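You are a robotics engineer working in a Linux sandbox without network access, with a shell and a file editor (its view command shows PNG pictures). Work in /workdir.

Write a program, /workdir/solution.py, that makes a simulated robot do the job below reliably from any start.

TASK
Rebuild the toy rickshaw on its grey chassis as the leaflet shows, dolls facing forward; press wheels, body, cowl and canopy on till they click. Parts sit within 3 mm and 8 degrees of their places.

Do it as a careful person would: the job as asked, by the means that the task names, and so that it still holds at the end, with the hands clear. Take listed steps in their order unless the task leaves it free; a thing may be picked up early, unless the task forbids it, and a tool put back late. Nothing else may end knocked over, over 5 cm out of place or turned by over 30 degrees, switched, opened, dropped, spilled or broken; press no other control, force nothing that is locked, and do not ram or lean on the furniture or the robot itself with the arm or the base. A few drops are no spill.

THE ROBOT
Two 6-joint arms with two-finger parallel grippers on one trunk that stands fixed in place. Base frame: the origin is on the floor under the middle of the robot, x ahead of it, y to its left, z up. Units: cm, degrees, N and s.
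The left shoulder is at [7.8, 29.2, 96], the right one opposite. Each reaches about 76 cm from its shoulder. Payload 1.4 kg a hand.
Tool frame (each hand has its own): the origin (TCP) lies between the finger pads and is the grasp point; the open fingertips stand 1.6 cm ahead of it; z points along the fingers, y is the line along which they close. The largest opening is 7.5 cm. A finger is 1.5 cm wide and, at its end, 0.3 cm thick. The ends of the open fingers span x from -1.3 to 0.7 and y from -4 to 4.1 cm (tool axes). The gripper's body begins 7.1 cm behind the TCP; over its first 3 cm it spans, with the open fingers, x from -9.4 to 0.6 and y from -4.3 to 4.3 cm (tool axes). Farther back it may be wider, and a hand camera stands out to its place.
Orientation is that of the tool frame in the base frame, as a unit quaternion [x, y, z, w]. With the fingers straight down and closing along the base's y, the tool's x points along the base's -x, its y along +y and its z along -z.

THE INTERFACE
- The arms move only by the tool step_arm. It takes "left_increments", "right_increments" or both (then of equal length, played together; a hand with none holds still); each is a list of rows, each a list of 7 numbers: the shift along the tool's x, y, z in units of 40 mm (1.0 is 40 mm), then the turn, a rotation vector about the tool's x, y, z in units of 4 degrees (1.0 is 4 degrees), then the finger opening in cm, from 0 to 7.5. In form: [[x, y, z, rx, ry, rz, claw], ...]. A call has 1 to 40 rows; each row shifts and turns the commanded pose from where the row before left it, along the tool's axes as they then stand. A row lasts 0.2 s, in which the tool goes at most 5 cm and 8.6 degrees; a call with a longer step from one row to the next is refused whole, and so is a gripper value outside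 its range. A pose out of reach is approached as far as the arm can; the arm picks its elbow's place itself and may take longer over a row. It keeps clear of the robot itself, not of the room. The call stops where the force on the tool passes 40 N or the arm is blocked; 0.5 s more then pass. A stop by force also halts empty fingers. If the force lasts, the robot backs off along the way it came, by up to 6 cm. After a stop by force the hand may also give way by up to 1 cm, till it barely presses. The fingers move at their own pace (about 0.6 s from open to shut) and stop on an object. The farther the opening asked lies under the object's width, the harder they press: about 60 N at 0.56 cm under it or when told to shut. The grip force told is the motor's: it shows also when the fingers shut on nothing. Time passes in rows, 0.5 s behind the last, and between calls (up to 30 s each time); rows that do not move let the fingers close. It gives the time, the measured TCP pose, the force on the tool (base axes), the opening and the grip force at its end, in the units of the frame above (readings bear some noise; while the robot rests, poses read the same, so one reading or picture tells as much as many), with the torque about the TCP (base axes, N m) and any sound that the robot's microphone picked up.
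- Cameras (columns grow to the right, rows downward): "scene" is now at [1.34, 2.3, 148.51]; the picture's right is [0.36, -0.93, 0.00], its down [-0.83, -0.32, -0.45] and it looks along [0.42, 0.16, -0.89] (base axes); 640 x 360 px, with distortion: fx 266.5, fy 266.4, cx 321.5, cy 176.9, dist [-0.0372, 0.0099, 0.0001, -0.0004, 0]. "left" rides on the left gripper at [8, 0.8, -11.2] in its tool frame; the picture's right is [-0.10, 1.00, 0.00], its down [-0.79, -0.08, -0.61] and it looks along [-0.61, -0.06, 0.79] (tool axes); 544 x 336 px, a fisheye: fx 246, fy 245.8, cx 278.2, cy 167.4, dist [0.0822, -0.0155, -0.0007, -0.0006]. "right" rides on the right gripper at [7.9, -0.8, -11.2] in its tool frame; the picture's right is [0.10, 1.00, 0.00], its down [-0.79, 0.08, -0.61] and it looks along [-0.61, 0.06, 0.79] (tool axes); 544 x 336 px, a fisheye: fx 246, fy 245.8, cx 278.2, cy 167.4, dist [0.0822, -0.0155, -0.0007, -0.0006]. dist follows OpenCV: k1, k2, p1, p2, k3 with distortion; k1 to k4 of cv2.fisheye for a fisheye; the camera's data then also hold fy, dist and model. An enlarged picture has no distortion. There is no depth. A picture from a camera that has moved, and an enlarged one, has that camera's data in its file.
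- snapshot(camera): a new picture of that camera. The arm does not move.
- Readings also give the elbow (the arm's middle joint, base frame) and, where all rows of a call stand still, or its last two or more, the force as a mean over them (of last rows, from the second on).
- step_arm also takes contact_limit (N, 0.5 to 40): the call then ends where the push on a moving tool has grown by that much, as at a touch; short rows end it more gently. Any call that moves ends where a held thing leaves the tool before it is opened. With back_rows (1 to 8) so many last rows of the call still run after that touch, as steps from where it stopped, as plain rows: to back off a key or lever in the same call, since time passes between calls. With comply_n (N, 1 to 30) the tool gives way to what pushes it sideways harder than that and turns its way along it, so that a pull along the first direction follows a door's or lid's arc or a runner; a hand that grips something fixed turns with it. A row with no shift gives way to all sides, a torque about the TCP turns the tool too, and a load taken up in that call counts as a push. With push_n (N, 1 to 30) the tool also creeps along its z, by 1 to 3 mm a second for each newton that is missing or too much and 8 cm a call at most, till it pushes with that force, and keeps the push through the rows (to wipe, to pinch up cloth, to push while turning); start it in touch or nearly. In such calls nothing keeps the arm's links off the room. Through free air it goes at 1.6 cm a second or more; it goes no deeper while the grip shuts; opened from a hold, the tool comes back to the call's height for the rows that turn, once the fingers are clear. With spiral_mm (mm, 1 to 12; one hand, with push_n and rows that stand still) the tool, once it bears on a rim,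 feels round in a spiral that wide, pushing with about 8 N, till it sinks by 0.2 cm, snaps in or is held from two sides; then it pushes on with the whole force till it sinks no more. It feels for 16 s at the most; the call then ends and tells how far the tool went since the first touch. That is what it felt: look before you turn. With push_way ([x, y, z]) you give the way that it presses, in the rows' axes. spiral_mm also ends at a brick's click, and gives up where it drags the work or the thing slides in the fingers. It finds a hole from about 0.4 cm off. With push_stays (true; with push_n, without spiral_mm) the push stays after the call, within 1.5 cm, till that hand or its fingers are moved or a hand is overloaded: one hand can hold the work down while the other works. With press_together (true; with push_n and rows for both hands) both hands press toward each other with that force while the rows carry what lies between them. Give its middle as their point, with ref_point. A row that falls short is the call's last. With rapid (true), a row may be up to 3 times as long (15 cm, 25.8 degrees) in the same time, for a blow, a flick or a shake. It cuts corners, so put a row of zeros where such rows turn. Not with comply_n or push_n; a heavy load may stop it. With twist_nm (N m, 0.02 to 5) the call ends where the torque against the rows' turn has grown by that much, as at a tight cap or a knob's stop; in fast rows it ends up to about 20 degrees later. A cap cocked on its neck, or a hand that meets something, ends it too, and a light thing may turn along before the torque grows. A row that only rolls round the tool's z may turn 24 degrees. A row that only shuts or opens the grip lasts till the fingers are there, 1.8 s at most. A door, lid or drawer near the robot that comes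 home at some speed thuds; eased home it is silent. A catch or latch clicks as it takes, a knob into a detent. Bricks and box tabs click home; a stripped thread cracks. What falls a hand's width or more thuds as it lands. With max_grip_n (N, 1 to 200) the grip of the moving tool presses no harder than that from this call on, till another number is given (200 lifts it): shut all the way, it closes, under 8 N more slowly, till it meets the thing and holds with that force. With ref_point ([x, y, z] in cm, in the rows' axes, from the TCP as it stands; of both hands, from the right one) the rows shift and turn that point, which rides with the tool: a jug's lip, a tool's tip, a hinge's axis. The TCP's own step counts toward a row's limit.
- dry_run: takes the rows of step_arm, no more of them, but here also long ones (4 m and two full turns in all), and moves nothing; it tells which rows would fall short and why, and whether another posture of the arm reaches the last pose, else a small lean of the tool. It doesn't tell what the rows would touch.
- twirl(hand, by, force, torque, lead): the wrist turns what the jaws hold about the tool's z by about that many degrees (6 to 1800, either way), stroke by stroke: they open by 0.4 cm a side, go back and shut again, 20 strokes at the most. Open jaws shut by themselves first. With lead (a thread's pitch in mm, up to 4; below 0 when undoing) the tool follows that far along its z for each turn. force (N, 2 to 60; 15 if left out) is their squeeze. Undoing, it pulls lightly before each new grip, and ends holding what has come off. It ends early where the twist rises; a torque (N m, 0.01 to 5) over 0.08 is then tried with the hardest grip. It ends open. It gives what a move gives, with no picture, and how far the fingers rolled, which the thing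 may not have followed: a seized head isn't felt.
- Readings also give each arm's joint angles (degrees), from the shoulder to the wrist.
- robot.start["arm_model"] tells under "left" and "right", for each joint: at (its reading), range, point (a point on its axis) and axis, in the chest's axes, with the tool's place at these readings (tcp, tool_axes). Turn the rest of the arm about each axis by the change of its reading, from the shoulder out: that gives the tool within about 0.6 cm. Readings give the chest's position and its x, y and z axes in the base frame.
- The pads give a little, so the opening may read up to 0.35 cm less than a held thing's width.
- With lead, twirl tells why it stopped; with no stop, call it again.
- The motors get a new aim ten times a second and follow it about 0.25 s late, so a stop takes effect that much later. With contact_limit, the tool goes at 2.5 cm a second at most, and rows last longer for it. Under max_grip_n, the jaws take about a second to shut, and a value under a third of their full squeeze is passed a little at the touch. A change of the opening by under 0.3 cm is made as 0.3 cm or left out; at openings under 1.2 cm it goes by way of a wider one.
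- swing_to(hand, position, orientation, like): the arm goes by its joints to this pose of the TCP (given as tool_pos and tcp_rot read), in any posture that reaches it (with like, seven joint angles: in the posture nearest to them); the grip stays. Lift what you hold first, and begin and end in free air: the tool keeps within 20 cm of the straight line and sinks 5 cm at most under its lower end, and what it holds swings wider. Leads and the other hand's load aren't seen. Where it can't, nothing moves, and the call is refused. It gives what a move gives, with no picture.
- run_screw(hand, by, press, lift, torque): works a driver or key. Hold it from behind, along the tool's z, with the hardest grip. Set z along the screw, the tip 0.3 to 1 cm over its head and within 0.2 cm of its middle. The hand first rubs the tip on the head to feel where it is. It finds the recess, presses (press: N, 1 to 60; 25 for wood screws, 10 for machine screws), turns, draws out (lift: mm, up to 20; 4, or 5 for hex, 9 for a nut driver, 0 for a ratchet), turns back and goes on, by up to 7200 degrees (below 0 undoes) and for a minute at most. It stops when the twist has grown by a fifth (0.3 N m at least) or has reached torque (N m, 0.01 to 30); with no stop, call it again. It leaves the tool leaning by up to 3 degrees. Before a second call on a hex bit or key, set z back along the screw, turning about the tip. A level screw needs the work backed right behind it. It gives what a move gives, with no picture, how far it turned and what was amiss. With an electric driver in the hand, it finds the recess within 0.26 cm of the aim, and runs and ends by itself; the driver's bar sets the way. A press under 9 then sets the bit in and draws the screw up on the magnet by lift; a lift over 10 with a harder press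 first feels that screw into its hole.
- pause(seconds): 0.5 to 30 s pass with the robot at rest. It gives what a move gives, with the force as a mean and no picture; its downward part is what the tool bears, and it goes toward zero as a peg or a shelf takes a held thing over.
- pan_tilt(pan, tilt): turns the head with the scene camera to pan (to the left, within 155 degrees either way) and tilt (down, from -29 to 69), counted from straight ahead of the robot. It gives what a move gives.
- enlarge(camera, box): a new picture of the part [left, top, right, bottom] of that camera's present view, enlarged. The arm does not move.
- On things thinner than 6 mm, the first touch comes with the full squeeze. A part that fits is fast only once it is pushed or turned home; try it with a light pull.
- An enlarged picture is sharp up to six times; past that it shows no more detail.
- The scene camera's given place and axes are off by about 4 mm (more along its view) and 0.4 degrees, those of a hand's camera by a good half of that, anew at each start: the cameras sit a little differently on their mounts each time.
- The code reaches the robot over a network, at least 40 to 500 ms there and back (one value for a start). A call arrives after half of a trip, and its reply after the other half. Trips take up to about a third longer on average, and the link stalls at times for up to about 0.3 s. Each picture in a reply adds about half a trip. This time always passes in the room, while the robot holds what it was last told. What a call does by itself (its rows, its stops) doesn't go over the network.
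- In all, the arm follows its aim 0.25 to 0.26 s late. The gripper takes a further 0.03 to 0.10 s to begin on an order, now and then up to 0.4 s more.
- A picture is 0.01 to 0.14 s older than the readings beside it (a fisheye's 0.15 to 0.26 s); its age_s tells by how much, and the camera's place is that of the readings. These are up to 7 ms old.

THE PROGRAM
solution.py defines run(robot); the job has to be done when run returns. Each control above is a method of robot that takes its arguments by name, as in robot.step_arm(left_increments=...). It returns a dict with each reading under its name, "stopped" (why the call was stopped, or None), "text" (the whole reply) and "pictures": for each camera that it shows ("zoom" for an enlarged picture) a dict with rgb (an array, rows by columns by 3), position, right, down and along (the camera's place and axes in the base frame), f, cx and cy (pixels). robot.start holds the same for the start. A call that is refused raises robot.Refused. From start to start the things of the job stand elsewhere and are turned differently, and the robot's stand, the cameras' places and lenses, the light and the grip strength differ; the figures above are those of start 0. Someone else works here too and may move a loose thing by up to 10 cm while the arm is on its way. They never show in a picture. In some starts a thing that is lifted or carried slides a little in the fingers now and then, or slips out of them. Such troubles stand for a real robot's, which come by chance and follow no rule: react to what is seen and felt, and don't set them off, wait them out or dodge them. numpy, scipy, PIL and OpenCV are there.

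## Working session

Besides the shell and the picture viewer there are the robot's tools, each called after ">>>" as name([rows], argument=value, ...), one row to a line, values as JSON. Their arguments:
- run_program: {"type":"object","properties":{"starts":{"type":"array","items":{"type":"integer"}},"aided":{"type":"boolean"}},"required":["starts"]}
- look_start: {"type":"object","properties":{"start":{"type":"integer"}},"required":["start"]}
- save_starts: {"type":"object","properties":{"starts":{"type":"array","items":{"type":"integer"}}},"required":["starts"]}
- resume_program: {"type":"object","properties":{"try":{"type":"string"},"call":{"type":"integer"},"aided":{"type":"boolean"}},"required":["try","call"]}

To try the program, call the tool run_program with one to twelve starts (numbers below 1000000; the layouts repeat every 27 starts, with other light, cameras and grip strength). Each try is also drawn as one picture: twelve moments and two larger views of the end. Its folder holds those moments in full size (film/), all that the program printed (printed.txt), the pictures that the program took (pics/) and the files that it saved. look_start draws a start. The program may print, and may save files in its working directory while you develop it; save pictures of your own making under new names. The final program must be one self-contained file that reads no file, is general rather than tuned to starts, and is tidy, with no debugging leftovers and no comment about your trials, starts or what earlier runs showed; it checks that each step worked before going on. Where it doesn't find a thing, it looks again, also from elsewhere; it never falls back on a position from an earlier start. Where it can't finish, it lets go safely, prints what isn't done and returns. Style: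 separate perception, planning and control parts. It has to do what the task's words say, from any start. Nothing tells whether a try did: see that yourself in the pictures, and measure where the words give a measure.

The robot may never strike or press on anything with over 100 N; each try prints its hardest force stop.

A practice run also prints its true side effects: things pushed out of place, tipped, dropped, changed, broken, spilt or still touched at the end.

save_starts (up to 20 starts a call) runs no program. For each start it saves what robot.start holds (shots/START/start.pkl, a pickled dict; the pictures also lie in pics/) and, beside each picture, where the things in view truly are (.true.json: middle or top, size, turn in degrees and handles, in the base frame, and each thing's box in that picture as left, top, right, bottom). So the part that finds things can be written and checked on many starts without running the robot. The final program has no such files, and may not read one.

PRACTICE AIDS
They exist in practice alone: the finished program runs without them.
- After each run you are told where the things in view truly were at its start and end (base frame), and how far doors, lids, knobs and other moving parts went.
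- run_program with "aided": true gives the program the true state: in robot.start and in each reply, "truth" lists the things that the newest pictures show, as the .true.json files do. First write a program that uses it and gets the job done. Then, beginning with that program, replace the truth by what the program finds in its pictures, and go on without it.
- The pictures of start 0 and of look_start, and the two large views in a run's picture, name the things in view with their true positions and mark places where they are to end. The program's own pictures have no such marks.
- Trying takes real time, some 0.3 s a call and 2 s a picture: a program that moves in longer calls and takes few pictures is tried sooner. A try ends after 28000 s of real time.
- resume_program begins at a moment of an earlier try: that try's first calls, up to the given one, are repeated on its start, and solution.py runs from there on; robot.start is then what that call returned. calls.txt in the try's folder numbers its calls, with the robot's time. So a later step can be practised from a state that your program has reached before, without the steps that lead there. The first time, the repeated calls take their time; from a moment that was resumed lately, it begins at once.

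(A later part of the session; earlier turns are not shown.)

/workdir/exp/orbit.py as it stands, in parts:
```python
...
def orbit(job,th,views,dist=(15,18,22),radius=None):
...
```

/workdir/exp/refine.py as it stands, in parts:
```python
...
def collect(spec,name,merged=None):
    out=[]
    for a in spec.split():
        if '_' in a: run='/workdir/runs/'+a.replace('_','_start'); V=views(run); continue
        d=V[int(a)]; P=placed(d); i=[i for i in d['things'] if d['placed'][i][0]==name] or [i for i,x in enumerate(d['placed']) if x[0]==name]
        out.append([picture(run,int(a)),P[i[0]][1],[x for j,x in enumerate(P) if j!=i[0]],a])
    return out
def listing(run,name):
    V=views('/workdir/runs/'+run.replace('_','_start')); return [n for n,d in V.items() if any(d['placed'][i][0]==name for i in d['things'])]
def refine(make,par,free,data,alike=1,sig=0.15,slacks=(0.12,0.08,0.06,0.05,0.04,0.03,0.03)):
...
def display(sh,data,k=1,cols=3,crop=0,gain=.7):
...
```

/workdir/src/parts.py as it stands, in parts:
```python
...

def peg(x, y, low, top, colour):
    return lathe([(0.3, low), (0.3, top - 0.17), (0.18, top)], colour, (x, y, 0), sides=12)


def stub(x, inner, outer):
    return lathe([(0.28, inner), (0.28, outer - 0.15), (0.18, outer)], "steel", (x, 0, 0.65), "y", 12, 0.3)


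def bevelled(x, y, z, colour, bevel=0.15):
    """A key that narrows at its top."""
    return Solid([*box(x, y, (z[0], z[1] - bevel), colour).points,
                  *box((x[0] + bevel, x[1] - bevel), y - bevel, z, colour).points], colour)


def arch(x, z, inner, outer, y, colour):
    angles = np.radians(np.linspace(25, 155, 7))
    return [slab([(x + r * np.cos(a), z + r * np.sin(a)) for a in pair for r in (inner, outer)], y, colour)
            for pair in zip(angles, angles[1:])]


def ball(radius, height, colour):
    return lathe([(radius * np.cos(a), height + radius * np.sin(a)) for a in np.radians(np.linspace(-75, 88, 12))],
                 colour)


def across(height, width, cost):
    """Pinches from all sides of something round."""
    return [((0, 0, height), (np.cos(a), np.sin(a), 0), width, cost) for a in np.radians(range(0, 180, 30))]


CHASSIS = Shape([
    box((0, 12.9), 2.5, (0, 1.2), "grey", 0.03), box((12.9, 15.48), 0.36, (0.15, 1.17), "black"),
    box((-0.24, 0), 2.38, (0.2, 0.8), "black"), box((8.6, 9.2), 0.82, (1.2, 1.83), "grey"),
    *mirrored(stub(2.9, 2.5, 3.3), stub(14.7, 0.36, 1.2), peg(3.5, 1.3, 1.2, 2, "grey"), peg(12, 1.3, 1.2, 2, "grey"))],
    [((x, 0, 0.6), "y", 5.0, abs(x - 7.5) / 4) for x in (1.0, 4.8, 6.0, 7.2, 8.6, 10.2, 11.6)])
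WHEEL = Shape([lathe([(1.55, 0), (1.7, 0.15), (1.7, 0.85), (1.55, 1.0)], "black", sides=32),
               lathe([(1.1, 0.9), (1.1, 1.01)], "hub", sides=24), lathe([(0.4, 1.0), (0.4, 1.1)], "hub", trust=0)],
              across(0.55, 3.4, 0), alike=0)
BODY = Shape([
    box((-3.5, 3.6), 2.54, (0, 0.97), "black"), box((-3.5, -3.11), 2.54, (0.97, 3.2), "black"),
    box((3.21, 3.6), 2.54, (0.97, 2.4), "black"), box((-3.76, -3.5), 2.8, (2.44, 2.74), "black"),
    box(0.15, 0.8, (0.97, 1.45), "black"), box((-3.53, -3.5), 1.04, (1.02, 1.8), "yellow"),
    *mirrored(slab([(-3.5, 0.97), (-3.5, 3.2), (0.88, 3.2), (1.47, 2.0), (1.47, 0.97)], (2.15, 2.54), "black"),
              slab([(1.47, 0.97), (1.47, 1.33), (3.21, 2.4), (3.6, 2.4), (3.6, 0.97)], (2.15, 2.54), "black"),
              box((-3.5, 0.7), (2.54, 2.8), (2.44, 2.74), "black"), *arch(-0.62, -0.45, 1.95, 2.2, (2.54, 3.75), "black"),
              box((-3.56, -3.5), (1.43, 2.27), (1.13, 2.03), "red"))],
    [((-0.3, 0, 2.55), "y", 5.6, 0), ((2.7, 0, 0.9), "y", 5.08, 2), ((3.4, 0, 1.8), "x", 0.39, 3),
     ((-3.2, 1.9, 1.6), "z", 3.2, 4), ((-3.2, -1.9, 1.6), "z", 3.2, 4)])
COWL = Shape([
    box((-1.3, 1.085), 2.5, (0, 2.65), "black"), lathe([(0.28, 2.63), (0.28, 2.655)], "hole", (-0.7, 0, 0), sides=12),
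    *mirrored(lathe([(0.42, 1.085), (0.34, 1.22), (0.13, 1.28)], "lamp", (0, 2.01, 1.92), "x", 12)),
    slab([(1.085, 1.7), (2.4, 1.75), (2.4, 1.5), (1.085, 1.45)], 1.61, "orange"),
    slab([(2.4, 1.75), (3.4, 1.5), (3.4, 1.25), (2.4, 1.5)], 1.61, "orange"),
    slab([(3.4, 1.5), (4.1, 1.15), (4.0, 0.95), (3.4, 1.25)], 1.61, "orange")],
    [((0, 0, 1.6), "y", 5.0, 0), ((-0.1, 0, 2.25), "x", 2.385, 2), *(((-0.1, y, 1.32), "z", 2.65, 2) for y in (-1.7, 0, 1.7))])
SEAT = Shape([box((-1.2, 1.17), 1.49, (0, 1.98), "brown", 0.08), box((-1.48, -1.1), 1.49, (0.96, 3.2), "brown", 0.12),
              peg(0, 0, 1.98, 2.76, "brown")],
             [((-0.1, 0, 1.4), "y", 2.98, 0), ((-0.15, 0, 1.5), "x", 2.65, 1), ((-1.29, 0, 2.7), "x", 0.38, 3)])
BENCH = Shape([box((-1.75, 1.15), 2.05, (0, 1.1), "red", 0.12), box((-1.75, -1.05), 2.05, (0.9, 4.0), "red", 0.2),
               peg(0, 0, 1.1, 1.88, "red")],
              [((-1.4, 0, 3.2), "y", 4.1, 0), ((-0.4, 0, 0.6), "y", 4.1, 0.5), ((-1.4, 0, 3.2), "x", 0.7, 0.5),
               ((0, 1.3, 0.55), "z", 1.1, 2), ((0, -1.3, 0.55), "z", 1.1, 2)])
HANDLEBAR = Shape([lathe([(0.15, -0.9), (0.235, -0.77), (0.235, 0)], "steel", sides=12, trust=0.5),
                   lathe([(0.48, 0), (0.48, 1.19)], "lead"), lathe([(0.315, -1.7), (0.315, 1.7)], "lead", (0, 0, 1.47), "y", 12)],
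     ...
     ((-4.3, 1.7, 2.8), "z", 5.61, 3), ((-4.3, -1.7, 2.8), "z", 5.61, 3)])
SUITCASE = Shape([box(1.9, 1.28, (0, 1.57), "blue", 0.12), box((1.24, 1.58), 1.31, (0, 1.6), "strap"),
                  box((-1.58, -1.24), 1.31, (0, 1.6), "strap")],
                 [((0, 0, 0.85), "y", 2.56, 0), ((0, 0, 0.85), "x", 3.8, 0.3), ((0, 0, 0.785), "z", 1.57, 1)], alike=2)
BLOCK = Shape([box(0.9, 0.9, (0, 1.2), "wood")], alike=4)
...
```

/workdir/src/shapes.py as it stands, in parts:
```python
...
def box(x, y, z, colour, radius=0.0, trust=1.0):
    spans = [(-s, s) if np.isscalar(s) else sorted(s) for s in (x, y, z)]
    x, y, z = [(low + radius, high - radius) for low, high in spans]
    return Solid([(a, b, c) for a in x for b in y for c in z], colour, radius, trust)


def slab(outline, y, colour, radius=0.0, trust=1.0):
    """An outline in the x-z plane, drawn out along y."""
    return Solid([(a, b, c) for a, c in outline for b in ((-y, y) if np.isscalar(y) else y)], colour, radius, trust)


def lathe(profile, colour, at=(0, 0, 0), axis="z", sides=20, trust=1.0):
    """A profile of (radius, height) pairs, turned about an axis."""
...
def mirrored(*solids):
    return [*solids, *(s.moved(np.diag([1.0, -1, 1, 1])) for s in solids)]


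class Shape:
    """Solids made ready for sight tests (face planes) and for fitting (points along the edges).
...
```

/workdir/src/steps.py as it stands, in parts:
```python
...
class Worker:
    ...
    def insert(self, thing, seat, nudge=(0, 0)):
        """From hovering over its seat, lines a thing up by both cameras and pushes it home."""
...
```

```bash
cd /workdir/exp; cat harness.py show.py refine.py orbit.py fk.sh; cat ../solution.py
```

```text
"""dev only: logging, checkpoints and truth-based stand-ins around the job"""
import sys,pickle,os,time,re,traceback
os.environ['OMP_NUM_THREADS']='1'; os.environ['OPENBLAS_NUM_THREADS']='1'
sys.path.insert(0,'/workdir/src'); sys.path.insert(0,'/workdir/exp')
import job as J, eyes as E, steps as S, rig as R
from job import *
from fake import inform,layout,NAMES,true_pose
np.set_printoptions(precision=2,suppress=True,linewidth=200)
F={}; NOW={}
def say(*a):
    if 'log' not in F: F['log']=open('log.txt','a')
    print(*a,file=F['log'],flush=True)
def tw(t): x=pose_twist(t); return np.r_[x[:3],np.degrees(x[3:])]
def start_no(): return int(re.search(r'start(\d+)',os.getcwd())[1])
def N(): return NOW['robot'].n
class Counting:
    def __init__(s,robot,n=0): s.r=robot; s.start=robot.start; s.n=n; s.Refused=robot.Refused; s.truth=None; NOW['robot']=s
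    def __getattr__(s,k):
        if k.startswith('__'): raise AttributeError(k)
        def f(**a):
            r=getattr(s.r,k)(**a); s.n+=1; s.last=r
            if r.get('pictures'): s.truth=r.get('truth')
            if r.get('stopped'): say('   STOP',s.n,r['stopped'][:150])
            if r.get('heard'): say('   SOUND',s.n,r['heard'])
            return r
        return f
def truth_of(th):
    T=[t for t in NOW['robot'].truth or [] if NAMES.get(t['name'])==th.name]
    return min(T,key=lambda t:norm(t['centre']-th.middle)) if T else None
def name_of(rig,th): return getattr(th,'name',None) or 'tool_'+[h.side for h in rig.hands if h.tool is th][0]
def wrapm(cls,k,before=None,after=None):
    g=getattr(cls,k)
    def f(self,*a,**kw):
        if before: before(self,*a,**kw)
        r=g(self,*a,**kw)
        if after: after(self,r,*a,**kw)
        return r
    setattr(cls,k,f)
def note(rig,hand,things):
    v=inv(hand.camera.pose)
    d=dict(n=N(),side=hand.side,camera=hand.camera.pose,things=[rig.scenery.index(t) for t in things if t in rig.scenery],placed=[(name_of(rig,t),v@t.pose) for t in rig.scenery],widths={h.side:h.width for h in rig.hands},merged=list(NOW['job'].merged),truth=NOW['robot'].truth,guess=NOW.pop('guess',None))
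    with open('views.pkl','ab') as f: pickle.dump(d,f)
def instrument():
    fit0=Eyes.fit
    def fit(self,*a,**k): r=fit0(self,*a,**k); NOW.setdefault('fits',[]).append(r); return r
    Eyes.fit=fit
    take0=Eyes.take_in
    def take_in(self,picture,hand,th,*a,**k):
        NOW['fits']=[]; m=pose(th.shape.middle); before=inv(hand.camera.pose)@th.pose@m
        NOW.setdefault('guess',{})[name_of(self.rig,th)]=(before@inv(m),self.rig.belief.doubt(hand.camera,th))
        r=take0(self,picture,hand,th,*a,**k); fs=NOW['fits']
        say(f'    see {N()} {hand.side[0]} {name_of(self.rig,th)}','' if r else 'MISSED','ag',*[f'{f.agreement:.2f}' for f in fs],f'ext {fs[0].extent:.0f} sur {fs[0].surprise:.1f}' if fs else '',tw(inv(before)@inv(hand.camera.pose)@th.pose@m))
        return r
    Eyes.take_in=take_in
    wrapm(Eyes,'measure',after=lambda s,r,hand,things,*a,**k:note(s.rig,hand,things))
    for k in('take','put','hand_over'):
        wrapm(Worker,k,before=lambda s,th,st,k=k:say(' ',k,N(),th.name,st.hand.side,'w',round(st.width,2),'at',apply(st.grasp,(0,0,1.52)),'z',st.grasp[:3,2],'x',st.grasp[:3,0],'' if st.place is None else st.place[:3,3]))
    wrapm(Hand,'grip',after=lambda h,r,w,**k:say('    grip',N(),h.side,round(w,2),'->',h.width,h.rig.reply[h.side+'_gripper_force'],h.force))
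    wrapm(Worker,'view',after=lambda s,r,h,*a,**k:say('    view',N(),h.side,r,h.camera.pose[:3,3]))
    def pushing(s,th,seat,*a): NOW['push']=(th,seat,th.holder.force); say('    push',N(),th.name,'off',tw(inv(seat.pose)@th.pose))
    wrapm(Worker,'push_home',before=pushing,after=lambda s,r,th,seat,*a:(NOW.pop('push'),say('    pushed',N(),r[0])))
    def drove(rig,r,*a,**k):
        if 'push' in NOW:
            th,seat,f0=NOW['push']
            if th.holder: say('      ',N(),tw(inv(seat.pose)@th.pose),'F',(th.holder.force-f0)@seat.pose[:3,:3])
    wrapm(Rig,'drive',after=drove)
    wrapm(Job,'merge',before=lambda s,th,seat:s.merged.append((th.name,seat.local)))
    def settled(s,th,seat):
        a,b=truth_of(th),truth_of(s.chassis); say('  SEATED',N(),th.name,'seen',tw(inv(seat.pose)@th.pose),'truth',a and (a['centre'],a['yaw'],a['tilt']),b and (b['centre'],b['yaw'],b['tilt']),
          'rel',apply(inv(true_pose(b,CHASSIS)),true_pose(a,th.shape)[:3,3]) if a and b and b['tilt']<3 else '')
    wrapm(Job,'settled',before=settled)
    def attempt(s,label,*a): save(s,label.replace(' ','_'))
    wrapm(Job,'attempt',before=attempt)
    J.print=lambda *a:say('PRINT',N(),*a)
def save(job,tag):
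    r=job.rig.robot; job.rig.robot=None; job.n=r.n; reply=job.rig.reply; job.rig.reply={k:v for k,v in reply.items() if k!='pictures'}
    pickle.dump(job,open(f'state_{r.n}.pkl','wb')); job.rig.robot=r; job.rig.reply=reply; say('CHECKPOINT',tag,'call',r.n,'clock',reply['clock'],'cpu',round(time.process_time()))
def shape_of(name,merged=()):
    sh={**PARTS,'wheel':WHEEL,'white':TRAY,'cream':TRAY,'tray':TRAY,'leaflet':LEAFLET,'block':BLOCK}[name]
    if name=='chassis':
        for n,local in merged: sh=sh.joined(shape_of(n),local)
    return sh
def restore(robot,path):
    job=pickle.load(open(path,'rb')); job.rig.robot=Counting(robot,job.n); NOW['job']=job
    for t in job.rig.things: t.shape=shape_of(t.name,job.merged)
    return job
def cheat():
    def survey(self):
        inform(NOW['job'],layout(start_no()%27))
    def find(self,th):
        rig=self.rig; W=NOW['job'].worker
        for h in sorted(rig.hands,key=lambda h:h.load is not None):
            W.view(h,th.middle*[1,1,0]+rig.level*UP,lambda s:3*(1+s[:,2]),(30,36)); h.picture(); t=truth_of(th)
            if t:
                say('  CHEAT find',t); th.place(rig.table,inv(rig.table.pose)@true_pose(t,PARTS.get(th.name,WHEEL)),spread(.3,4)); th.found=True; return
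        raise Trouble('not found')
    Scout.survey,Scout.find=survey,find
def main(robot,aided=True,state=None):
    import cv2; cv2.setNumThreads(1)
    instrument()
    if aided: cheat()
    if state: job=restore(robot,state)
    else: job=NOW['job']=Job(Counting(robot)); job.merged=[]
    try: job.run()
    except Exception: say(traceback.format_exc()); raise
    say('END',N(),job.rig.reply['clock'],round(time.process_time()))
"""show.py RUN N...  overlays of the belief on the pictures of these calls -> /tmp/a.png"""
import sys,json,glob; sys.path.insert(0,'/workdir/exp')
from harness import *
import cv2
def rundir(r): return glob.glob(f'/workdir/runs/*{r}')[-1] if '_' not in r[:1] else r
def views(run):
    V={}
    with open(run+'/views.pkl','rb') as f:
        while True:
            try: d=pickle.load(f); V[d['n']]=d
            except EOFError: return V
def picture(run,n,cam='*'):
    calls=[int(l.split()[0]) for l in open(run+'/calls.txt') if 'enlarge' in l or 'snapshot' in l]
    fs=sorted((f for f in glob.glob(f'{run}/pics/*.png') if '/000_' not in f),key=lambda f:int(f.split('/')[-1].split('_')[0]))
    f=fs[calls.index(n)-len(calls)] if n else f'{run}/pics/000_{cam}.png'; d=json.load(open(f[:-4]+'.json')); d['rgb']=cv2.imread(f)[...,::-1].copy(); return Picture(d)
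CACHE={}
def placed(d):
    out=[]
    for n,t in d['placed']:
        key=(n,len(d['merged']) if n=='chassis' else 0)
        if n.startswith('tool'): sh=gripper(round(d['widths'][n[5:]],2))
        else: sh=CACHE[key]=CACHE.get(key) or shape_of(n,d['merged'])
        out.append((sh,t))
    return out
def overlay(p,P,idx,k=1,gain=.7):
    im=cv2.resize((255*(p.rgb[...,::-1]/255.)**gain).astype(np.uint8),None,fx=k,fy=k,interpolation=cv2.INTER_CUBIC)
    for i in idx:
        o=Outline(p,*P[i],[x for j,x in enumerate(P) if j!=i],500)
        if not len(o): continue
        o.search(3); gap,m=o.match(np.zeros(len(o)),1.5)
        for u,g,mm,dd in zip(o.pixel,gap,m,o.distinct):
            c=(0,255,0) if (abs(g)<1.5 and mm>0.05) else ((0,0,255) if dd else (255,160,0))
            cv2.circle(im,(int(((u[0]+.5)*k-.5)*16),int(((u[1]+.5)*k-.5)*16)),13,c,-1,cv2.LINE_AA,4)
    return im[::-1,::-1].copy()
def sheet(ims,cols=3,f='/tmp/a.png'):
    H=max(i.shape[0] for i in ims); W=max(i.shape[1] for i in ims); ims=[np.pad(i,((0,H-i.shape[0]),(0,W-i.shape[1]),(0,0))) for i in ims]
    cols=min(cols,len(ims)); ims+=[ims[0]*0]*(-len(ims)%cols)
    cv2.imwrite(f,np.vstack([np.hstack(ims[i:i+cols]) for i in range(0,len(ims),cols)]))
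if __name__=='__main__':
    ims=[]; k=float(os.environ.get('K',1))
    for a in sys.argv[1:]:
        if '_' in a: run='/workdir/runs/'+a.replace('_','_start'); V=views(run); continue
        raw=a.endswith('r'); n=int(a.rstrip('r')); p=picture(run,n)
        im=overlay(p,placed(V[n]),V[n]['things'],k) if n in V and not raw else overlay(p,[],[],k)
        cv2.putText(im,a,(4,16),0,.6,(0,255,255),2); ims.append(im)
    sheet(ims,int(os.environ.get('C',3)))
"""joint fit of shape parameters and poses over recorded views"""
from show import *
def collect(spec,name,merged=None):
    out=[]
    for a in spec.split():
        if '_' in a: run='/workdir/runs/'+a.replace('_','_start'); V=views(run); continue
        d=V[int(a)]; P=placed(d); i=[i for i in d['things'] if d['placed'][i][0]==name] or [i for i,x in enumerate(d['placed']) if x[0]==name]
        out.append([picture(run,int(a)),P[i[0]][1],[x for j,x in enumerate(P) if j!=i[0]],a])
    return out
def listing(run,name):
    V=views('/workdir/runs/'+run.replace('_','_start')); return [n for n,d in V.items() if any(d['placed'][i][0]==name for i in d['things'])]
def refine(make,par,free,data,alike=1,sig=0.15,slacks=(0.12,0.08,0.06,0.05,0.04,0.03,0.03)):
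    p0=dict(par); free=free.split()
    for it,slack in enumerate(slacks):
        base=make(**par); sh=Shape(base,spacing=0.1,alike=alike); n=len(free); N=n+6*len(data); H=np.eye(N)*1e-2; g=np.zeros(N)
        var=[make(**{**par,k:par[k]+1e-3}) for k in free]
        D=np.zeros((len(sh.point),n,3)); DR=np.zeros((len(sh.point),n))
        for si,s in enumerate(base):
            idx=np.flatnonzero(sh.owner==si)
            if not len(idx): continue
            rel=s.points[None]-sh.point[idx][:,None]; al=np.einsum('nvk,nk->nv',rel,sh.tangent[idx])
            off=np.linalg.norm(rel-al[...,None]*sh.tangent[idx][:,None],axis=2)
            ia=np.where((off<1e-5)&(al>0),al,1e9).argmin(1); ib=np.where((off<1e-5)&(al<0),-al,1e9).argmin(1)
            r=np.arange(len(idx)); wa=-al[r,ib]/(al[r,ia]-al[r,ib]+1e-12)
            for j,v in enumerate(var):
                d=(v[si].points-s.points)/1e-3
                D[idx,j]=d[ia]*wa[:,None]+d[ib]*(1-wa[:,None]); DR[idx,j]=(v[si].radius-s.radius)/1e-3
        ag=[]
        for i,(p,t,others,tag) in enumerate(data):
            o=Outline(p,sh,t,others,1200)
            if len(o)<6: ag.append(0); continue
            sl=max(1,slack*np.median(o.scale)); o.search(3*sl)
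            gap,m=o.match(np.zeros(len(o)),sl); root=np.sqrt(m*o.weight); ag.append(round(o.agreement(),2))
            Jm=np.zeros((len(o),N)); Jm[:,:n]=np.einsum('njk,nk->nj',D[o.index],o.local_normal)+DR[o.index]
            Jm[:,n+6*i:n+6*i+6]=np.hstack([o.local_normal,np.cross(o.local_point,o.local_normal)])
            Jm*=(root*o.scale)[:,None]; H+=Jm.T@Jm; g+=Jm.T@(root*gap)
            for a in range(6): H[n+6*i+a,n+6*i+a]+=1/(.15 if a<3 else 0.03)**2
        for j,k in enumerate(free): H[j,j]+=1/sig**2; g[j]+=(p0[k]-par[k])/sig**2
        st=np.linalg.solve(H,g)
        for j,k in enumerate(free): par[k]+=st[j]
        for i,d in enumerate(data): d[1]=d[1]@twist_pose(st[n+6*i:n+6*i+6])
    sd=np.sqrt(np.diag(np.linalg.inv(H)))
    print(ag,'mean',round(np.mean(ag),3)); print(' '.join(f'{k}={par[k]:.3f}({sd[j]:.2f})' for j,k in enumerate(free)))
    return Shape(make(**par),spacing=0.15,alike=alike)
def display(sh,data,k=1,cols=3,crop=0,gain=.7):
    ims=[]
    for p,t,others,tag in data:
        if crop:
            u=p.pixels(apply(t,sh.corners)); c=(u.max(0)+u.min(0))/2; half=(u.max(0)-u.min(0)).max()*.56; kk=crop/(2*half)
            im=overlay(p,[(sh,t),*others],[0],kk,gain)[::-1,::-1].copy(); im=cv2.getRectSubPix(im,(crop,crop),tuple(map(float,c*kk)))[::-1,::-1].copy()
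        else: im=overlay(p,[(sh,t),*others],[0],k,gain)
        cv2.putText(im,tag,(4,16),0,.6,(0,255,255),2); ims.append(im)
    sheet(ims,cols)
from harness import *
def orbit(job,th,views,dist=(15,18,22),radius=None):
    rig,W=job.rig,job.worker
    yaw=heading(th.pose[:3,0])
    for az,dip in views:
        w=(turn('z',az+yaw)@turn('y',90+dip))[:3,2]; best=[]
        for h in rig.hands:
            g=next(viewpoints(h,th.middle,lambda s:(angle_to(s,w)/8)**2,dist,Room(h,alone=True)),None)
            if g is not None: best.append((angle_to(th.middle-apply(g,h.camera.local[:3,3]),w),h.side,h,g))
        if not best or min(best)[0]>30: continue
        _,_,h,g=min(best)
        try: W.go(h,g,still=2)
        except Trouble as t: say('TROUBLE',t); continue
        h.tool.loosen(.15,.5)
        job.eyes.measure(h,[th],radius=radius or th.shape.reach+.7)
RING=[(0,85),*((a,20) for a in range(0,360,45)),*((a,50) for a in range(45,360,90))]
def main(robot,state,names):
    instrument(); cheat(); job=restore(robot,state)
    for n in names:
        th=job.wheels[0] if n=='wheel' else job.parts[n] if n in job.parts else [t for t in job.rig.things if t.name==n][0]
        orbit(job,th,RING,(15,18,22) if th.shape.reach<6 else (19,22,26) if th.shape.reach<12 else (30,34))
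cd /workdir
(OMP_NUM_THREADS=1 python exp/fake.py q 0 1 2 3 4 5 6 7 8 > /tmp/f1.txt 2>&1 &  OMP_NUM_THREADS=1 python exp/fake.py q 9 10 11 12 13 14 15 16 > /tmp/f2.txt 2>&1; wait); cat /tmp/f1.txt /tmp/f2.txt | sed 's/tL:wheel tL:wheel tL:wheel tL:wheel/4W/; s/chassis/ch/g; s/handlebar/hb/g; s/passenger/pas/g; s/suitcase/su/g; s/canopy/can/g; s/driver/drv/g'
import sys
sys.path.insert(0, '/workdir/exp')
import orbit


def run(robot):
    orbit.main(robot,'/workdir/runs/013_start11/state_2.pkl',['chassis','wheel','body','cowl','seat','cream'])
```

```bash
cd /workdir/exp; cat fake.py; ls /tmp/*.py | head -50; ls ../shots; ls ../shots/0 ../shots/0/pics; cat ../shots/0/pics/*scene.true.json | head -c 2500
```

```text
"""kinematic stand-in for the robot: rows are followed exactly, no pictures"""
import sys,pickle,json,time
sys.path.insert(0,'/workdir/src'); sys.path.insert(0,'/workdir/exp')
from job import *
from scipy.spatial import Delaunay
np.set_printoptions(precision=2,suppress=True,linewidth=200)
NAMES={'rickshaw chassis':'chassis','rear bench':'bench','passenger doll':'passenger','driver seat':'seat','driver doll':'driver','handlebar':'handlebar','toy suitcase':'suitcase',
 'rickshaw wheel':'wheel','rear body':'body','front cowl':'cowl','rickshaw canopy':'canopy','white parts tray':'white','cream parts tray':'cream'}
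def true_pose(t,shape):
    T=shift(*t['centre'])@turn('z',t['yaw'])
    if t['tilt']>60: T=T@turn('y',90)
    return T@shift(*-shape.middle)
def layout(s):
    T={}
    for c in ('left','right','scene'):
        for t in json.load(open(f'/workdir/shots/{s}/pics/000_{c}.true.json'))['things']: T[(t['name'],tuple(t['centre']))]=t
    T=list(T.values()); names=[t['name'] for t in T]; Z=list(layout(0)) if s else T
    def rel(a,b):
        A,B=[[t for t in Z if t['name']==n][0] for n in (a,b)]; mine=[t for t in T if t['name']==b][0]
        c=apply(shift(*mine['centre'])@turn('z',mine['yaw']-B['yaw']),np.array(A['centre'])-B['centre']); T.append(dict(A,centre=c,yaw=A['yaw']+mine['yaw']-B['yaw']))
    if 'cream parts tray' not in names: rel('cream parts tray','rear body')
    if 'white parts tray' not in names: rel('white parts tray','front cowl')
    if names.count('rickshaw wheel')<4:
        T=[t for t in T if t['name']!='rickshaw wheel']; B=[t for t in Z if t['name']=='rear body'][0]; mine=[t for t in T if t['name']=='rear body'][0]
        for A in Z:
            if A['name']=='rickshaw wheel': T.append(dict(A,centre=apply(shift(*mine['centre'])@turn('z',mine['yaw']-B['yaw']),np.array(A['centre'])-B['centre'])))
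    if 'handlebar' not in names: rel('handlebar','front cowl')
    return T
def inform(job,truth,cm=(.15,.15,.05),deg=(.3,.3,2),strip=12):
    rig=job.rig; wheels=list(job.wheels); trays=[]
    for t in truth:
        n=NAMES.get(t['name'])
        if n is None: continue
        th=wheels.pop() if n=='wheel' else job.parts[n] if n in job.parts else Thing(rig,n,TRAY)
        if th.shape is TRAY: trays.append(th)
        th.place(rig.table,inv(rig.table.pose)@true_pose(t,th.shape),spread(cm,deg)); th.found=True
        if n=='white': white=th
    back=max(23.8,*[apply(inv(white.pose),p.middle)[1]+9.65+2 for p in job.parts.values() if p.found and abs(apply(inv(white.pose),p.middle)[0])<18])
    L=Thing(rig,'leaflet',LEAFLET); L.place(rig.table,shift(z=-white.local[2,3])@white.local@shift(0,back,0)@turn('z',90),spread(0,0)); L.found=True
    for t in truth:
        if 'leaflet' in t['name']: L.place(rig.table,shift(*t['centre'][:2],0)@turn('z',t['yaw']+90),spread(0,0))
    rig.belief.tell(None,rig.table,shift(0,0,74),.02,1)
    g=GROUND
    c=np.vstack([apply(t.pose,[(a*20,b,0) for a in(-1,1) for b in(-11-strip,15)])[:,:2] for t in trays]); E=ConvexHull(c).equations
    rig.ground=np.minimum(-(g@E[:,:2].T+E[:,2]).max(-1),g[...,0]-16)
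class Fake:
    def __init__(s,n):
        s.start=pickle.load(open(f'/workdir/shots/{n}/start.pkl','rb')); s.r=dict(s.start); s.ch={k:Chain(s.start,k) for k in('left','right')}; s.clock=0; s.n=0; s.pics=0
        s.T={k:s.ch[k].pose(np.array(s.r[k+'_joint angles'])[JOINTS]) for k in s.ch}; s.want=0; s.push=0
    def step_arm(s,**a):
        s.n+=1; s.r['heard']=None
        for k in s.ch:
            rows=a.get(k+'_increments')
            if rows:
                for r in rows:
                    assert norm(np.array(r[:3]))*4<5 and norm(np.array(r[3:6]))*4<8.6 and 0<=r[6]<=7.5
                    s.T[k]=s.T[k]@pose(np.array(r[:3])*4,rot(np.radians(r[3:6])*4))
                    l=s.ch[k].leeway(s.ch[k].inverse(s.T[k]))
                    if l<-1: print('  !! leeway',k,round(l,1),s.ch[k].inverse(s.T[k]))
                h=[h for h in s.rig.hands if h.side==k][0]
                s.r[k+'_width']=r[6] if r[6]>0 else s.r[k+'_width'] if h.load else s.want-.09
                dt=.2*len(rows)+.6
            q=np.zeros(7); q[JOINTS]=s.ch[k].inverse(s.T[k])
            s.r.update({k+'_tool_pos':s.T[k][:3,3],k+'_tcp_rot':Rotation.from_matrix(s.T[k][:3,:3]).as_quat(),k+'_joint angles':q,k+'_contact_force':[0,0,0]})
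        s.clock+=dt; s.r['stopped']=None; return s.r
def fake_job(n,verbose=True,truth=None):
    robot=Fake(n); job=Job(robot); robot.rig=job.rig; inform(job,truth or layout(n)); W=job.worker; job.log=[]
    def measure(hand,things,*a,**k): robot.pics+=1; return [True]*len(things)
    job.eyes.measure=measure
    ci=W.close_in
    def close_in(thing,step): robot.want=step.width; ci(thing,step)
    W.close_in=close_in
    def push_home(thing,seat):
        h=thing.holder; h.move(seat.pose@inv(thing.local)); return True,{h:h.aim}
    W.push_home=push_home
    for k in('take','put','hand_over'):
        def f(thing,step,k=k,g=getattr(W,k)):
            job.log.append(f'{k[0]}{step.hand.side[0].upper()}:{thing.name}')
            if verbose: print('  ',k,thing.name,step.hand.side,'w',step.width,'at',apply(step.grasp,(0,0,1)),'z',step.grasp[:3,2],'x',step.grasp[:3,0],'' if step.place is None else step.place[:3,3])
            return g(thing,step)
        setattr(W,k,f)
    return robot,job
def why(job,th):
    rig=job.rig; G=grasps_of(th.shape); G=G._replace(pose=th.free_spin()@G.pose)
    for h in rig.hands:
        c=visit_costs(h,th.shape,G,th.pose[None])[0]; ok=np.flatnonzero(np.isfinite(c)); print(' ',h.side,'reachable',len(ok),'of',len(c))
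        if not len(ok): continue
        tools=th.pose@G.pose[ok]; sp=arm_spheres(h,tools,h.solve(tools)[0],G.width[ok]+SPARE)
        gaps={o.name:o.shape.gap(o.pose,sp) for o in rig.things if o.found and o is not th}; m=np.min(list(gaps.values()),0)
        for i in np.argsort(-m)[:6]: print('    w',G.width[ok[i]],'z',tools[i,:3,2],'x',tools[i,:3,0],f'c {c[ok[i]]+G.cost[ok[i]]:.1f}',{k:round(float(v[i]),2) for k,v in gaps.items() if v[i]<.7})
if __name__=='__main__':
    for n in map(int,sys.argv[2:]):
        t0=time.time(); robot,job=fake_job(n,sys.argv[1]=='v'); job.choose_site(); err=''
        try:
            for w in WHEELS_AT: job.mount_wheel(w)
            job.station()
            for m in MOUNTS: job.mount(m)
        except Trouble as e: err='TROUBLE '+str(e)
        print(n,job.rig.site[:2,3],round(heading(job.chassis.pose[:3,0])),f'mem {__import__("resource").getrusage(0).ru_maxrss//1000} cpu {time.time()-t0:.0f} sim {robot.clock:.0f} calls {robot.n} pics {robot.pics}',' '.join(job.log),err,flush=True)
/tmp/bo.py
/tmp/ca.py
/tmp/ca2.py
/tmp/ch.py
/tmp/co.py
/tmp/d1.py
/tmp/t.py
/tmp/t2.py
/tmp/t3.py
0
1
10
11
12
13
14
15
16
2
3
4
5
6
7
8
9
../shots/0:
pics
start.pkl

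../shots/0/pics:
000_left.json
000_left.png
000_left.true.json
000_right.json
000_right.png
000_right.true.json
000_scene.json
000_scene.png
000_scene.true.json
{"time_s": 0.0, "things": [{"name": "rickshaw chassis", "centre": [34.5, 14.9, 75.0], "size": [15.7, 5.0, 2.0], "yaw": -17.0, "tilt": 0, "foot_top_z": [74.0, 76.0], "box": [299, 167, 337, 208]}, {"name": "rear bench", "centre": [48.3, 48.0, 76.4], "size": [2.9, 4.1, 4.0], "yaw": -82.0, "tilt": 0, "foot_top_z": [74.4, 78.4], "box": [239, 109, 253, 126]}, {"name": "passenger doll", "centre": [49.4, 40.1, 76.4], "size": [1.8, 1.8, 4.0], "yaw": -82.0, "tilt": 0, "foot_top_z": [74.4, 78.4]}, {"name": "driver seat", "centre": [39.2, 0.0, 76.0], "size": [2.7, 3.0, 3.2], "yaw": -91.0, "tilt": 0, "foot_top_z": [74.4, 77.6], "box": [367, 179, 378, 194]}, {"name": "driver doll", "centre": [34.3, -22.9, 76.4], "size": [1.8, 1.8, 4.0], "yaw": 77.0, "tilt": 0, "foot_top_z": [74.4, 78.4], "box": [440, 223, 450, 232]}, {"name": "handlebar", "centre": [52.2, -5.7, 74.9], "size": [1.0, 3.4, 2.7], "yaw": -90.0, "tilt": 90, "foot_top_z": [74.2, 75.6], "box": [394, 156, 405, 165]}, {"name": "toy suitcase", "centre": [43.2, -23.0, 75.2], "size": [3.8, 2.6, 1.6], "yaw": 90.0, "tilt": 0, "foot_top_z": [74.4, 76.0], "box": [441, 195, 457, 208]}, {"name": "rickshaw wheel", "centre": [36.7, 57.9, 74.9], "size": [3.4, 3.4, 1.1], "yaw": -82.0, "tilt": 0, "foot_top_z": [74.4, 75.5], "box": [199, 133, 211, 142]}, {"name": "rickshaw wheel", "centre": [37.7, 51.0, 74.9], "size": [3.4, 3.4, 1.1], "yaw": -82.0, "tilt": 0, "foot_top_z": [74.4, 75.5], "box": [218, 136, 229, 146]}, {"name": "rickshaw wheel", "centre": [38.7, 44.0, 74.9], "size": [3.4, 3.4, 1.1], "yaw": -82.0, "tilt": 0, "foot_top_z": [74.4, 75.5], "box": [238, 140, 249, 150]}, {"name":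 "rickshaw wheel", "centre": [39.8, 37.1, 74.9], "size": [3.4, 3.4, 1.1], "yaw": -82.0, "tilt": 0, "foot_top_z": [74.4, 75.5]}, {"name": "rear body", "centre": [46.8, 57.5, 76.0], "size": [7.3, 7.4, 3.2], "yaw": -82.0, "tilt": 0, "foot_top_z": [74.4, 77.6], "box": [207, 104, 234, 125]}, {"name": "front cowl", "centre": [49.4, -1.5, 75.7], "size": [5.3, 5.0, 2.7], "yaw": -91.0, "tilt": 0, "foot_top_z": [74.4, 77.1], "box": [374, 150, 395, 169]}, {"name": "rickshaw canopy", "centre": [49.1, -17.0, 77.6], "size": [13.2, 5.7, 6.4], "yaw": -91.0, "tilt": 0, "foot_top_z": [74.4, 80.8], "box": [410, 158, 460, 193]}, {"name": "white parts tray", "centre": [44.2, -11.2, 74.8], "size": [31.0, 22.0, 1.6], "yaw": -91.0, "tilt": 0, "foot_top_z": [74.0, 75.6], "box": [353, 143, 466, 237]}, {"name": "cream parts tray", "centre": [44.0, 48.4, 74.7], "size": [31.
```

View /workdir/start0/pics/000_scene.png

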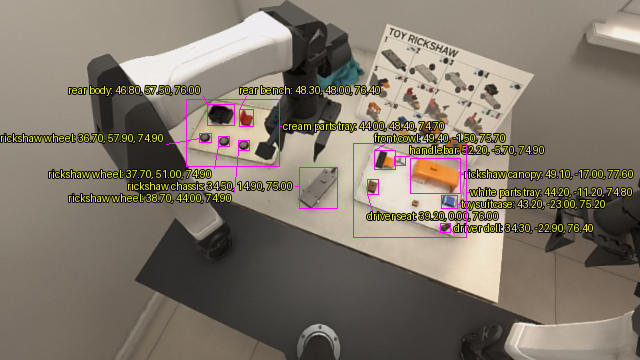

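```bash
cd /workdir
python - <<'EOF'
import re
p='/workdir/src/parts.py'; s=open(p).read()
a=s.index('def peg('); b=s.index('def bevelled')
s=s[:a]+'''def peg(x, y, low, top, colour):
    return lathe([(0.29, low), (0.29, top - 0.15), (0.18, top)], colour, (x, y, 0), sides=12)


def stub(x, inner, outer):
    return lathe([(0.25, inner), (0.25, outer - 0.12), (0.16, outer)], "steel", (x, 0, 0.7), "y", 12, 0.3)


'''+s[b:]
a=s.index('CHASSIS = Shape'); b=s.index('HANDLEBAR = Shape')
s=s[:a]+'''CHASSIS = Shape([
    box((0, 12.9), 2.5, (0, 1.2), "grey", 0.03), box((12.9, 15.5), 0.365, (0.02, 1.2), "black"),
    box((-0.28, 0), 2.38, (0.28, 0.81), "black"), bevelled((8.5, 9.27), 0.84, (1.2, 1.93), "grey"),
    *mirrored(stub(2.82, 2.5, 3.3), stub(14.72, 0.365, 1.19), peg(3.5, 1.3, 1.2, 2, "grey"), peg(12, 1.3, 1.2, 2, "grey"))],
    [((x, 0, 0.6), "y", 5.0, abs(x - 7.5) / 4) for x in (1.0, 4.8, 6.0, 7.2, 8.6, 10.2, 11.6)])
WHEEL = Shape([lathe([(1.6, 0), (1.7, 0.18), (1.7, 0.87), (1.55, 1.02)], "black", sides=32),
               lathe([(1.1, 0.9), (1.1, 1.03)], "hub", sides=24), lathe([(0.4, 1.0), (0.4, 1.1)], "hub", trust=0)],
              across(0.55, 3.4, 0), alike=0)
BODY = Shape([
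    box(3.5, 2.5, (0, 0.9), "black"), box((-3.5, -3.14), 2.5, (0.9, 3.2), "black"),
    box((3.15, 3.5), 2.5, (0.9, 2.4), "black"), box((-3.76, -3.5), 2.76, (2.45, 2.7), "black"),
    box((-0.09, 0.21), 0.8, (0.9, 1.5), "black"), box((-3.53, -3.5), 1.02, (1.04, 1.79), "yellow"),
    *mirrored(slab([(-3.5, 0.9), (-3.5, 3.2), (0.81, 3.2), (1.41, 2.0), (1.41, 0.9)], (2.14, 2.5), "black"),
              slab([(1.41, 0.9), (1.41, 1.37), (3.15, 2.4), (3.5, 2.4), (3.5, 0.9)], (2.14, 2.5), "black"),
              box((-3.5, 0.6), (2.5, 2.76), (2.45, 2.7), "black"), *arch(-0.7, -0.485, 2.02, 2.24, (2.5, 3.71), "black"),
              box((-3.56, -3.5), (1.4, 2.25), (1.15, 2.0), "red"))],
    [((-0.3, 0, 2.57), "y", 5.52, 0), ((2.7, 0, 0.9), "y", 5.0, 2), ((3.325, 0, 1.8), "x", 0.35, 3),
     ((-3.2, 1.9, 1.6), "z", 3.2, 4), ((-3.2, -1.9, 1.6), "z", 3.2, 4)])
COWL = Shape([
    box((-1.5, 0.9), 2.5, (0, 2.68), "black"), lathe([(0.29, 2.66), (0.29, 2.685)], "hole", (-0.9, 0, 0), sides=12),
    *mirrored(lathe([(0.425, 0.9), (0.34, 1.03), (0.13, 1.09)], "lamp", (0, 2.01, 1.975), "x", 12)),
    slab([(0.9, 1.48), (0.9, 1.77), (2.53, 1.87), (3.72, 1.57), (4.19, 1.18)], 1.59, "orange")],
    [((-0.2, 0, 1.6), "y", 5.0, 0), ((-0.3, 0, 2.3), "x", 2.4, 2), *(((-0.3, y, 1.34), "z", 2.68, 2) for y in (-1.7, 0, 1.7))])
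SEAT = Shape([box(1.2, 1.49, (0, 1.99), "brown", 0.08), box((-1.49, -1.11), 1.49, (0.92, 3.2), "brown", 0.12),
              peg(0, 0, 1.99, 2.79, "brown")],
             [((-0.1, 0, 1.4), "y", 2.98, 0), ((-0.15, 0, 1.5), "x", 2.69, 1), ((-1.3, 0, 2.7), "x", 0.38, 3)])
BENCH = Shape([box((-1.83, 1.06), 2.05, (0, 1.3), "red", 0.16), box((-1.83, -1.12), 2.05, (1.27, 4.03), "red", 0.22),
               peg(0, 0, 1.3, 2.09, "red")],
              [((-1.475, 0, 3.2), "y", 4.1, 0), ((-0.4, 0, 0.65), "y", 4.1, 0.5), ((-1.475, 0, 3.2), "x", 0.71, 0.5),
               ((0, 1.3, 0.65), "z", 1.3, 2), ((0, -1.3, 0.65), "z", 1.3, 2)])
'''+s[b:]
s=s.replace('''SUITCASE = Shape([box(1.9, 1.28, (0, 1.57), "blue", 0.12), box((1.24, 1.58), 1.31, (0, 1.6), "strap"),
                  box((-1.58, -1.24), 1.31, (0, 1.6), "strap")],
                 [((0, 0, 0.85), "y", 2.56, 0), ((0, 0, 0.85), "x", 3.8, 0.3), ((0, 0, 0.785), "z", 1.57, 1)], alike=2)''',
'''SUITCASE = Shape([box(1.9, 1.3, (0, 1.59), "blue", 0.1), box((1.24, 1.58), 1.315, (0.06, 1.62), "strap"),
                  box((-1.58, -1.24), 1.315, (0.06, 1.62), "strap")],
                 [((0, 0, 0.85), "y", 2.6, 0), ((0, 0, 0.85), "x", 3.8, 0.3), ((0, 0, 0.795), "z", 1.59, 1)], alike=2)''')
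open(p,'w').write(s)
EOF
cat /tmp/co.py; cat /tmp/ca2.py; cd exp; python -c "
from refine import *
for n in 'chassis canopy bench suitcase passenger driver handlebar white'.split(): print(n,listing('015_11',n))
for n in 'chassis wheel body cowl cream'.split(): print(n,listing('016_11',n))
"
```

```text
import sys; sys.path.insert(0,'/workdir/exp')
from refine import *
def L(run,n,k=99): return collect(run+' '+' '.join(map(str,listing(run,n)[:k])),n)
SL=(.1,.08,.06,.05,.04,.03,.025)
def make(R,c,cz,H,ri,hz,hr,cr,ch,b,bz):
    return [lathe([(R-b,0),(R,bz),(R,.7)],'black',sides=36),*ring([(R,.7),(R,H-cz),(R-c,H),(ri,H),(hr,hz),(hr,.7)],'black'),lathe([(hr,.7),(hr,hz)],'hub',sides=24),lathe([(cr+.05,hz),(cr,ch)],'hub',trust=.3)]
d=L('016_11','wheel')
sh=refine(make,dict(R=1.7,c=.2,cz=.18,H=1.0,ri=1.2,hz=.86,hr=1.13,cr=.4,ch=1.1,b=.06,bz=.06),'c cz H ri hr hz cr b bz',d,slacks=SL,alike=0)
display(sh,[d[i] for i in(0,1,9,10)],crop=400,cols=4,gain=.5); A=[cv2.imread('/tmp/a.png')]
d=L('015_11','passenger'); display(DOLLS['pink'],d,crop=270,cols=6,gain=.7); A+=[cv2.imread('/tmp/a.png')]
d=L('015_11','driver'); display(DOLLS['green'],d,crop=270,cols=6,gain=.7); A+=[cv2.imread('/tmp/a.png')]
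cv2.imwrite('/tmp/a.png',np.vstack([np.pad(a,((0,0),(0,1620-a.shape[1]),(0,0))) for a in A]))
import sys; sys.path.insert(0,'/workdir/exp')
from refine import *
Q=np.radians(np.linspace(0,90,6))
def make(w,zs,zt,ry,rz,rx,zr,xf,xe,zf,xw,xp,xt,pw,py,pyi,zsill,zh,k0,k1,ky,kz,wy,wz0,wz1,t,zsf,zw,xr):
    def rib(x,top,low): return [(x,s*y,z) for s in(-1,1) for y,z in [(w,low),*zip(w-ry+ry*np.cos(Q),top-rz+rz*np.sin(Q))]]
    rear=Solid([*(p for a in Q for p in rib(xr+rx-rx*np.cos(a),zr+(zt-zr)*np.sin(a),zw)),*rib(xw,zt,zw)],'orange')
    roof=Solid([*rib(xw,zt,zs),*rib(xf,zt,zs),*rib(xe,zf,zsf)],'orange')
    sl=lambda z:xp+(xt-xp)*z/5
    post=lambda z0,z1:[(sl(z)-d,z) for z in(z0,z1) for d in(0,pw)]
    return [rear,roof,box((-6.6,-6.6+t),w-t,(0,zw),'orange'),slab(post(0,zsill),pyi,'orange'),slab(post(zh,5.0),pyi,'orange'),
      Solid([*box((k0,k1),ky,(zt,kz-.15),'orange').points,*box((k0+.15,k1-.15),ky-.15,(zt,kz),'orange').points],'orange'),box((-6.62,-6.6),wy,(wz0,wz1),'lead'),
      *mirrored(box((-6.6,xw),(w-t,w),(0,zw),'orange'),slab(post(0,5.0),(pyi,py),'orange'))]
par,T=pickle.load(open('/tmp/ca.pkl','rb')); par.pop('wf'); par.update(zs=4.95,zsf=4.7,zw=4.0,zr=4.8,rz=.6,rx=1.3,xr=-6.6,zt=5.62)
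d=collect('015_11 '+' '.join(map(str,listing('015_11','canopy')))+' 014_11 595 599 623 593 013_11 1050','canopy')
for x,t in zip(d,T): x[1]=t
free='zs zt ry rz rx zr xf xe zf xw xt pw py pyi zsill zh k0 k1 ky wy wz0 wz1 zsf'
sh=refine(make,par,free,d,slacks=(.25,.2,.15,.12,.1,.08,.06,.05,.04,.03,.03),sig=.3)
pickle.dump((par,[x[1] for x in d]),open('/tmp/ca2.pkl','wb'))
display(sh,[d[i] for i in (1,2,3,4,5,6,8,13,15)],crop=520,cols=3,gain=.8)
chassis [413, 415, 417, 419, 421, 424, 426, 428, 431, 433, 435, 438]
canopy [440, 443, 445, 447, 450, 452, 454, 456, 458, 460, 462]
bench [464, 466, 468, 470, 473, 476, 479, 481, 483, 485]
suitcase [487, 489, 492, 494, 496, 500, 502, 504, 507, 510, 512]
passenger [514, 516, 518, 520, 522, 525, 527, 529, 532, 535, 537, 540]
driver [542, 544, 546, 548, 550, 552, 555, 557, 560, 562, 564, 567]
handlebar [569, 571, 573, 575, 578, 580, 582, 584]
white [586, 588, 590, 592, 594, 596, 598, 600, 602, 604, 606, 608]
chassis [4, 6, 8, 11, 13, 15, 17, 20, 22, 25, 27]
wheel [29, 31, 33, 36, 38, 40, 42, 45, 47, 50, 52, 55]
body [57, 59, 61, 63, 65, 67, 69, 71, 73, 75, 77]
cowl [79, 82, 84, 86, 89, 91, 93, 96, 98, 101, 103, 106]
cream [138, 140, 142, 144, 147, 150, 152, 154, 156, 158, 160]
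```

```bash
cd /workdir; cat > /tmp/do.py <<'EOF'
import sys; sys.path.insert(0,'/workdir/exp')
from refine import *
def L(run,n,k=99): return collect(run+' '+' '.join(map(str,listing(run,n)[:k])),n)
SL=(.1,.08,.06,.05,.04,.03,.025)
def mk(col):
  def make(r0,r1,r2,r3,r4,z2,z3,z4,R,zc):
    return [lathe([(r0,0),(r1,1.0),(r2,z2),(r3,z3),(r4,z4)],col,sides=24),ball(R,zc,'hair')]
  return make
A=[]
for n,col in (('passenger','pink'),('driver','green')):
    d=L('015_11',n)
    sh=refine(mk(col),dict(r0=.9,r1=.89,r2=.84,r3=.65,r4=.3,z2=1.8,z3=2.3,z4=2.6,R=.83,zc=3.2),'r0 r1 r2 r3 r4 R zc',d,slacks=SL,alike=0)
    display(sh,d,crop=270,cols=6,gain=.7); A+=[cv2.imread('/tmp/a.png')]
cv2.imwrite('/tmp/a.png',np.vstack([np.pad(a,((0,0),(0,1620-a.shape[1]),(0,0))) for a in A]))
EOF
python /tmp/do.py
```

```text
[0.97, 0.98, 0.98, 0.99, 0.98, 0.97, 0.98, 0.98, 0.98, 0.94, 0.98, 0.98] mean 0.976
r0=0.864(0.01) r1=0.895(0.01) r2=0.884(0.01) r3=0.678(0.02) r4=0.238(0.09) R=0.832(0.00) zc=3.238(0.01)
[0.96, 0.94, 0.95, 0.94, 0.96, 0.96, 0.92, 0.87, 0.94, 0.9, 0.9, 0.97] mean 0.934
r0=0.867(0.01) r1=0.898(0.01) r2=0.878(0.01) r3=0.639(0.02) r4=0.275(0.09) R=0.830(0.00) zc=3.235(0.01)
```

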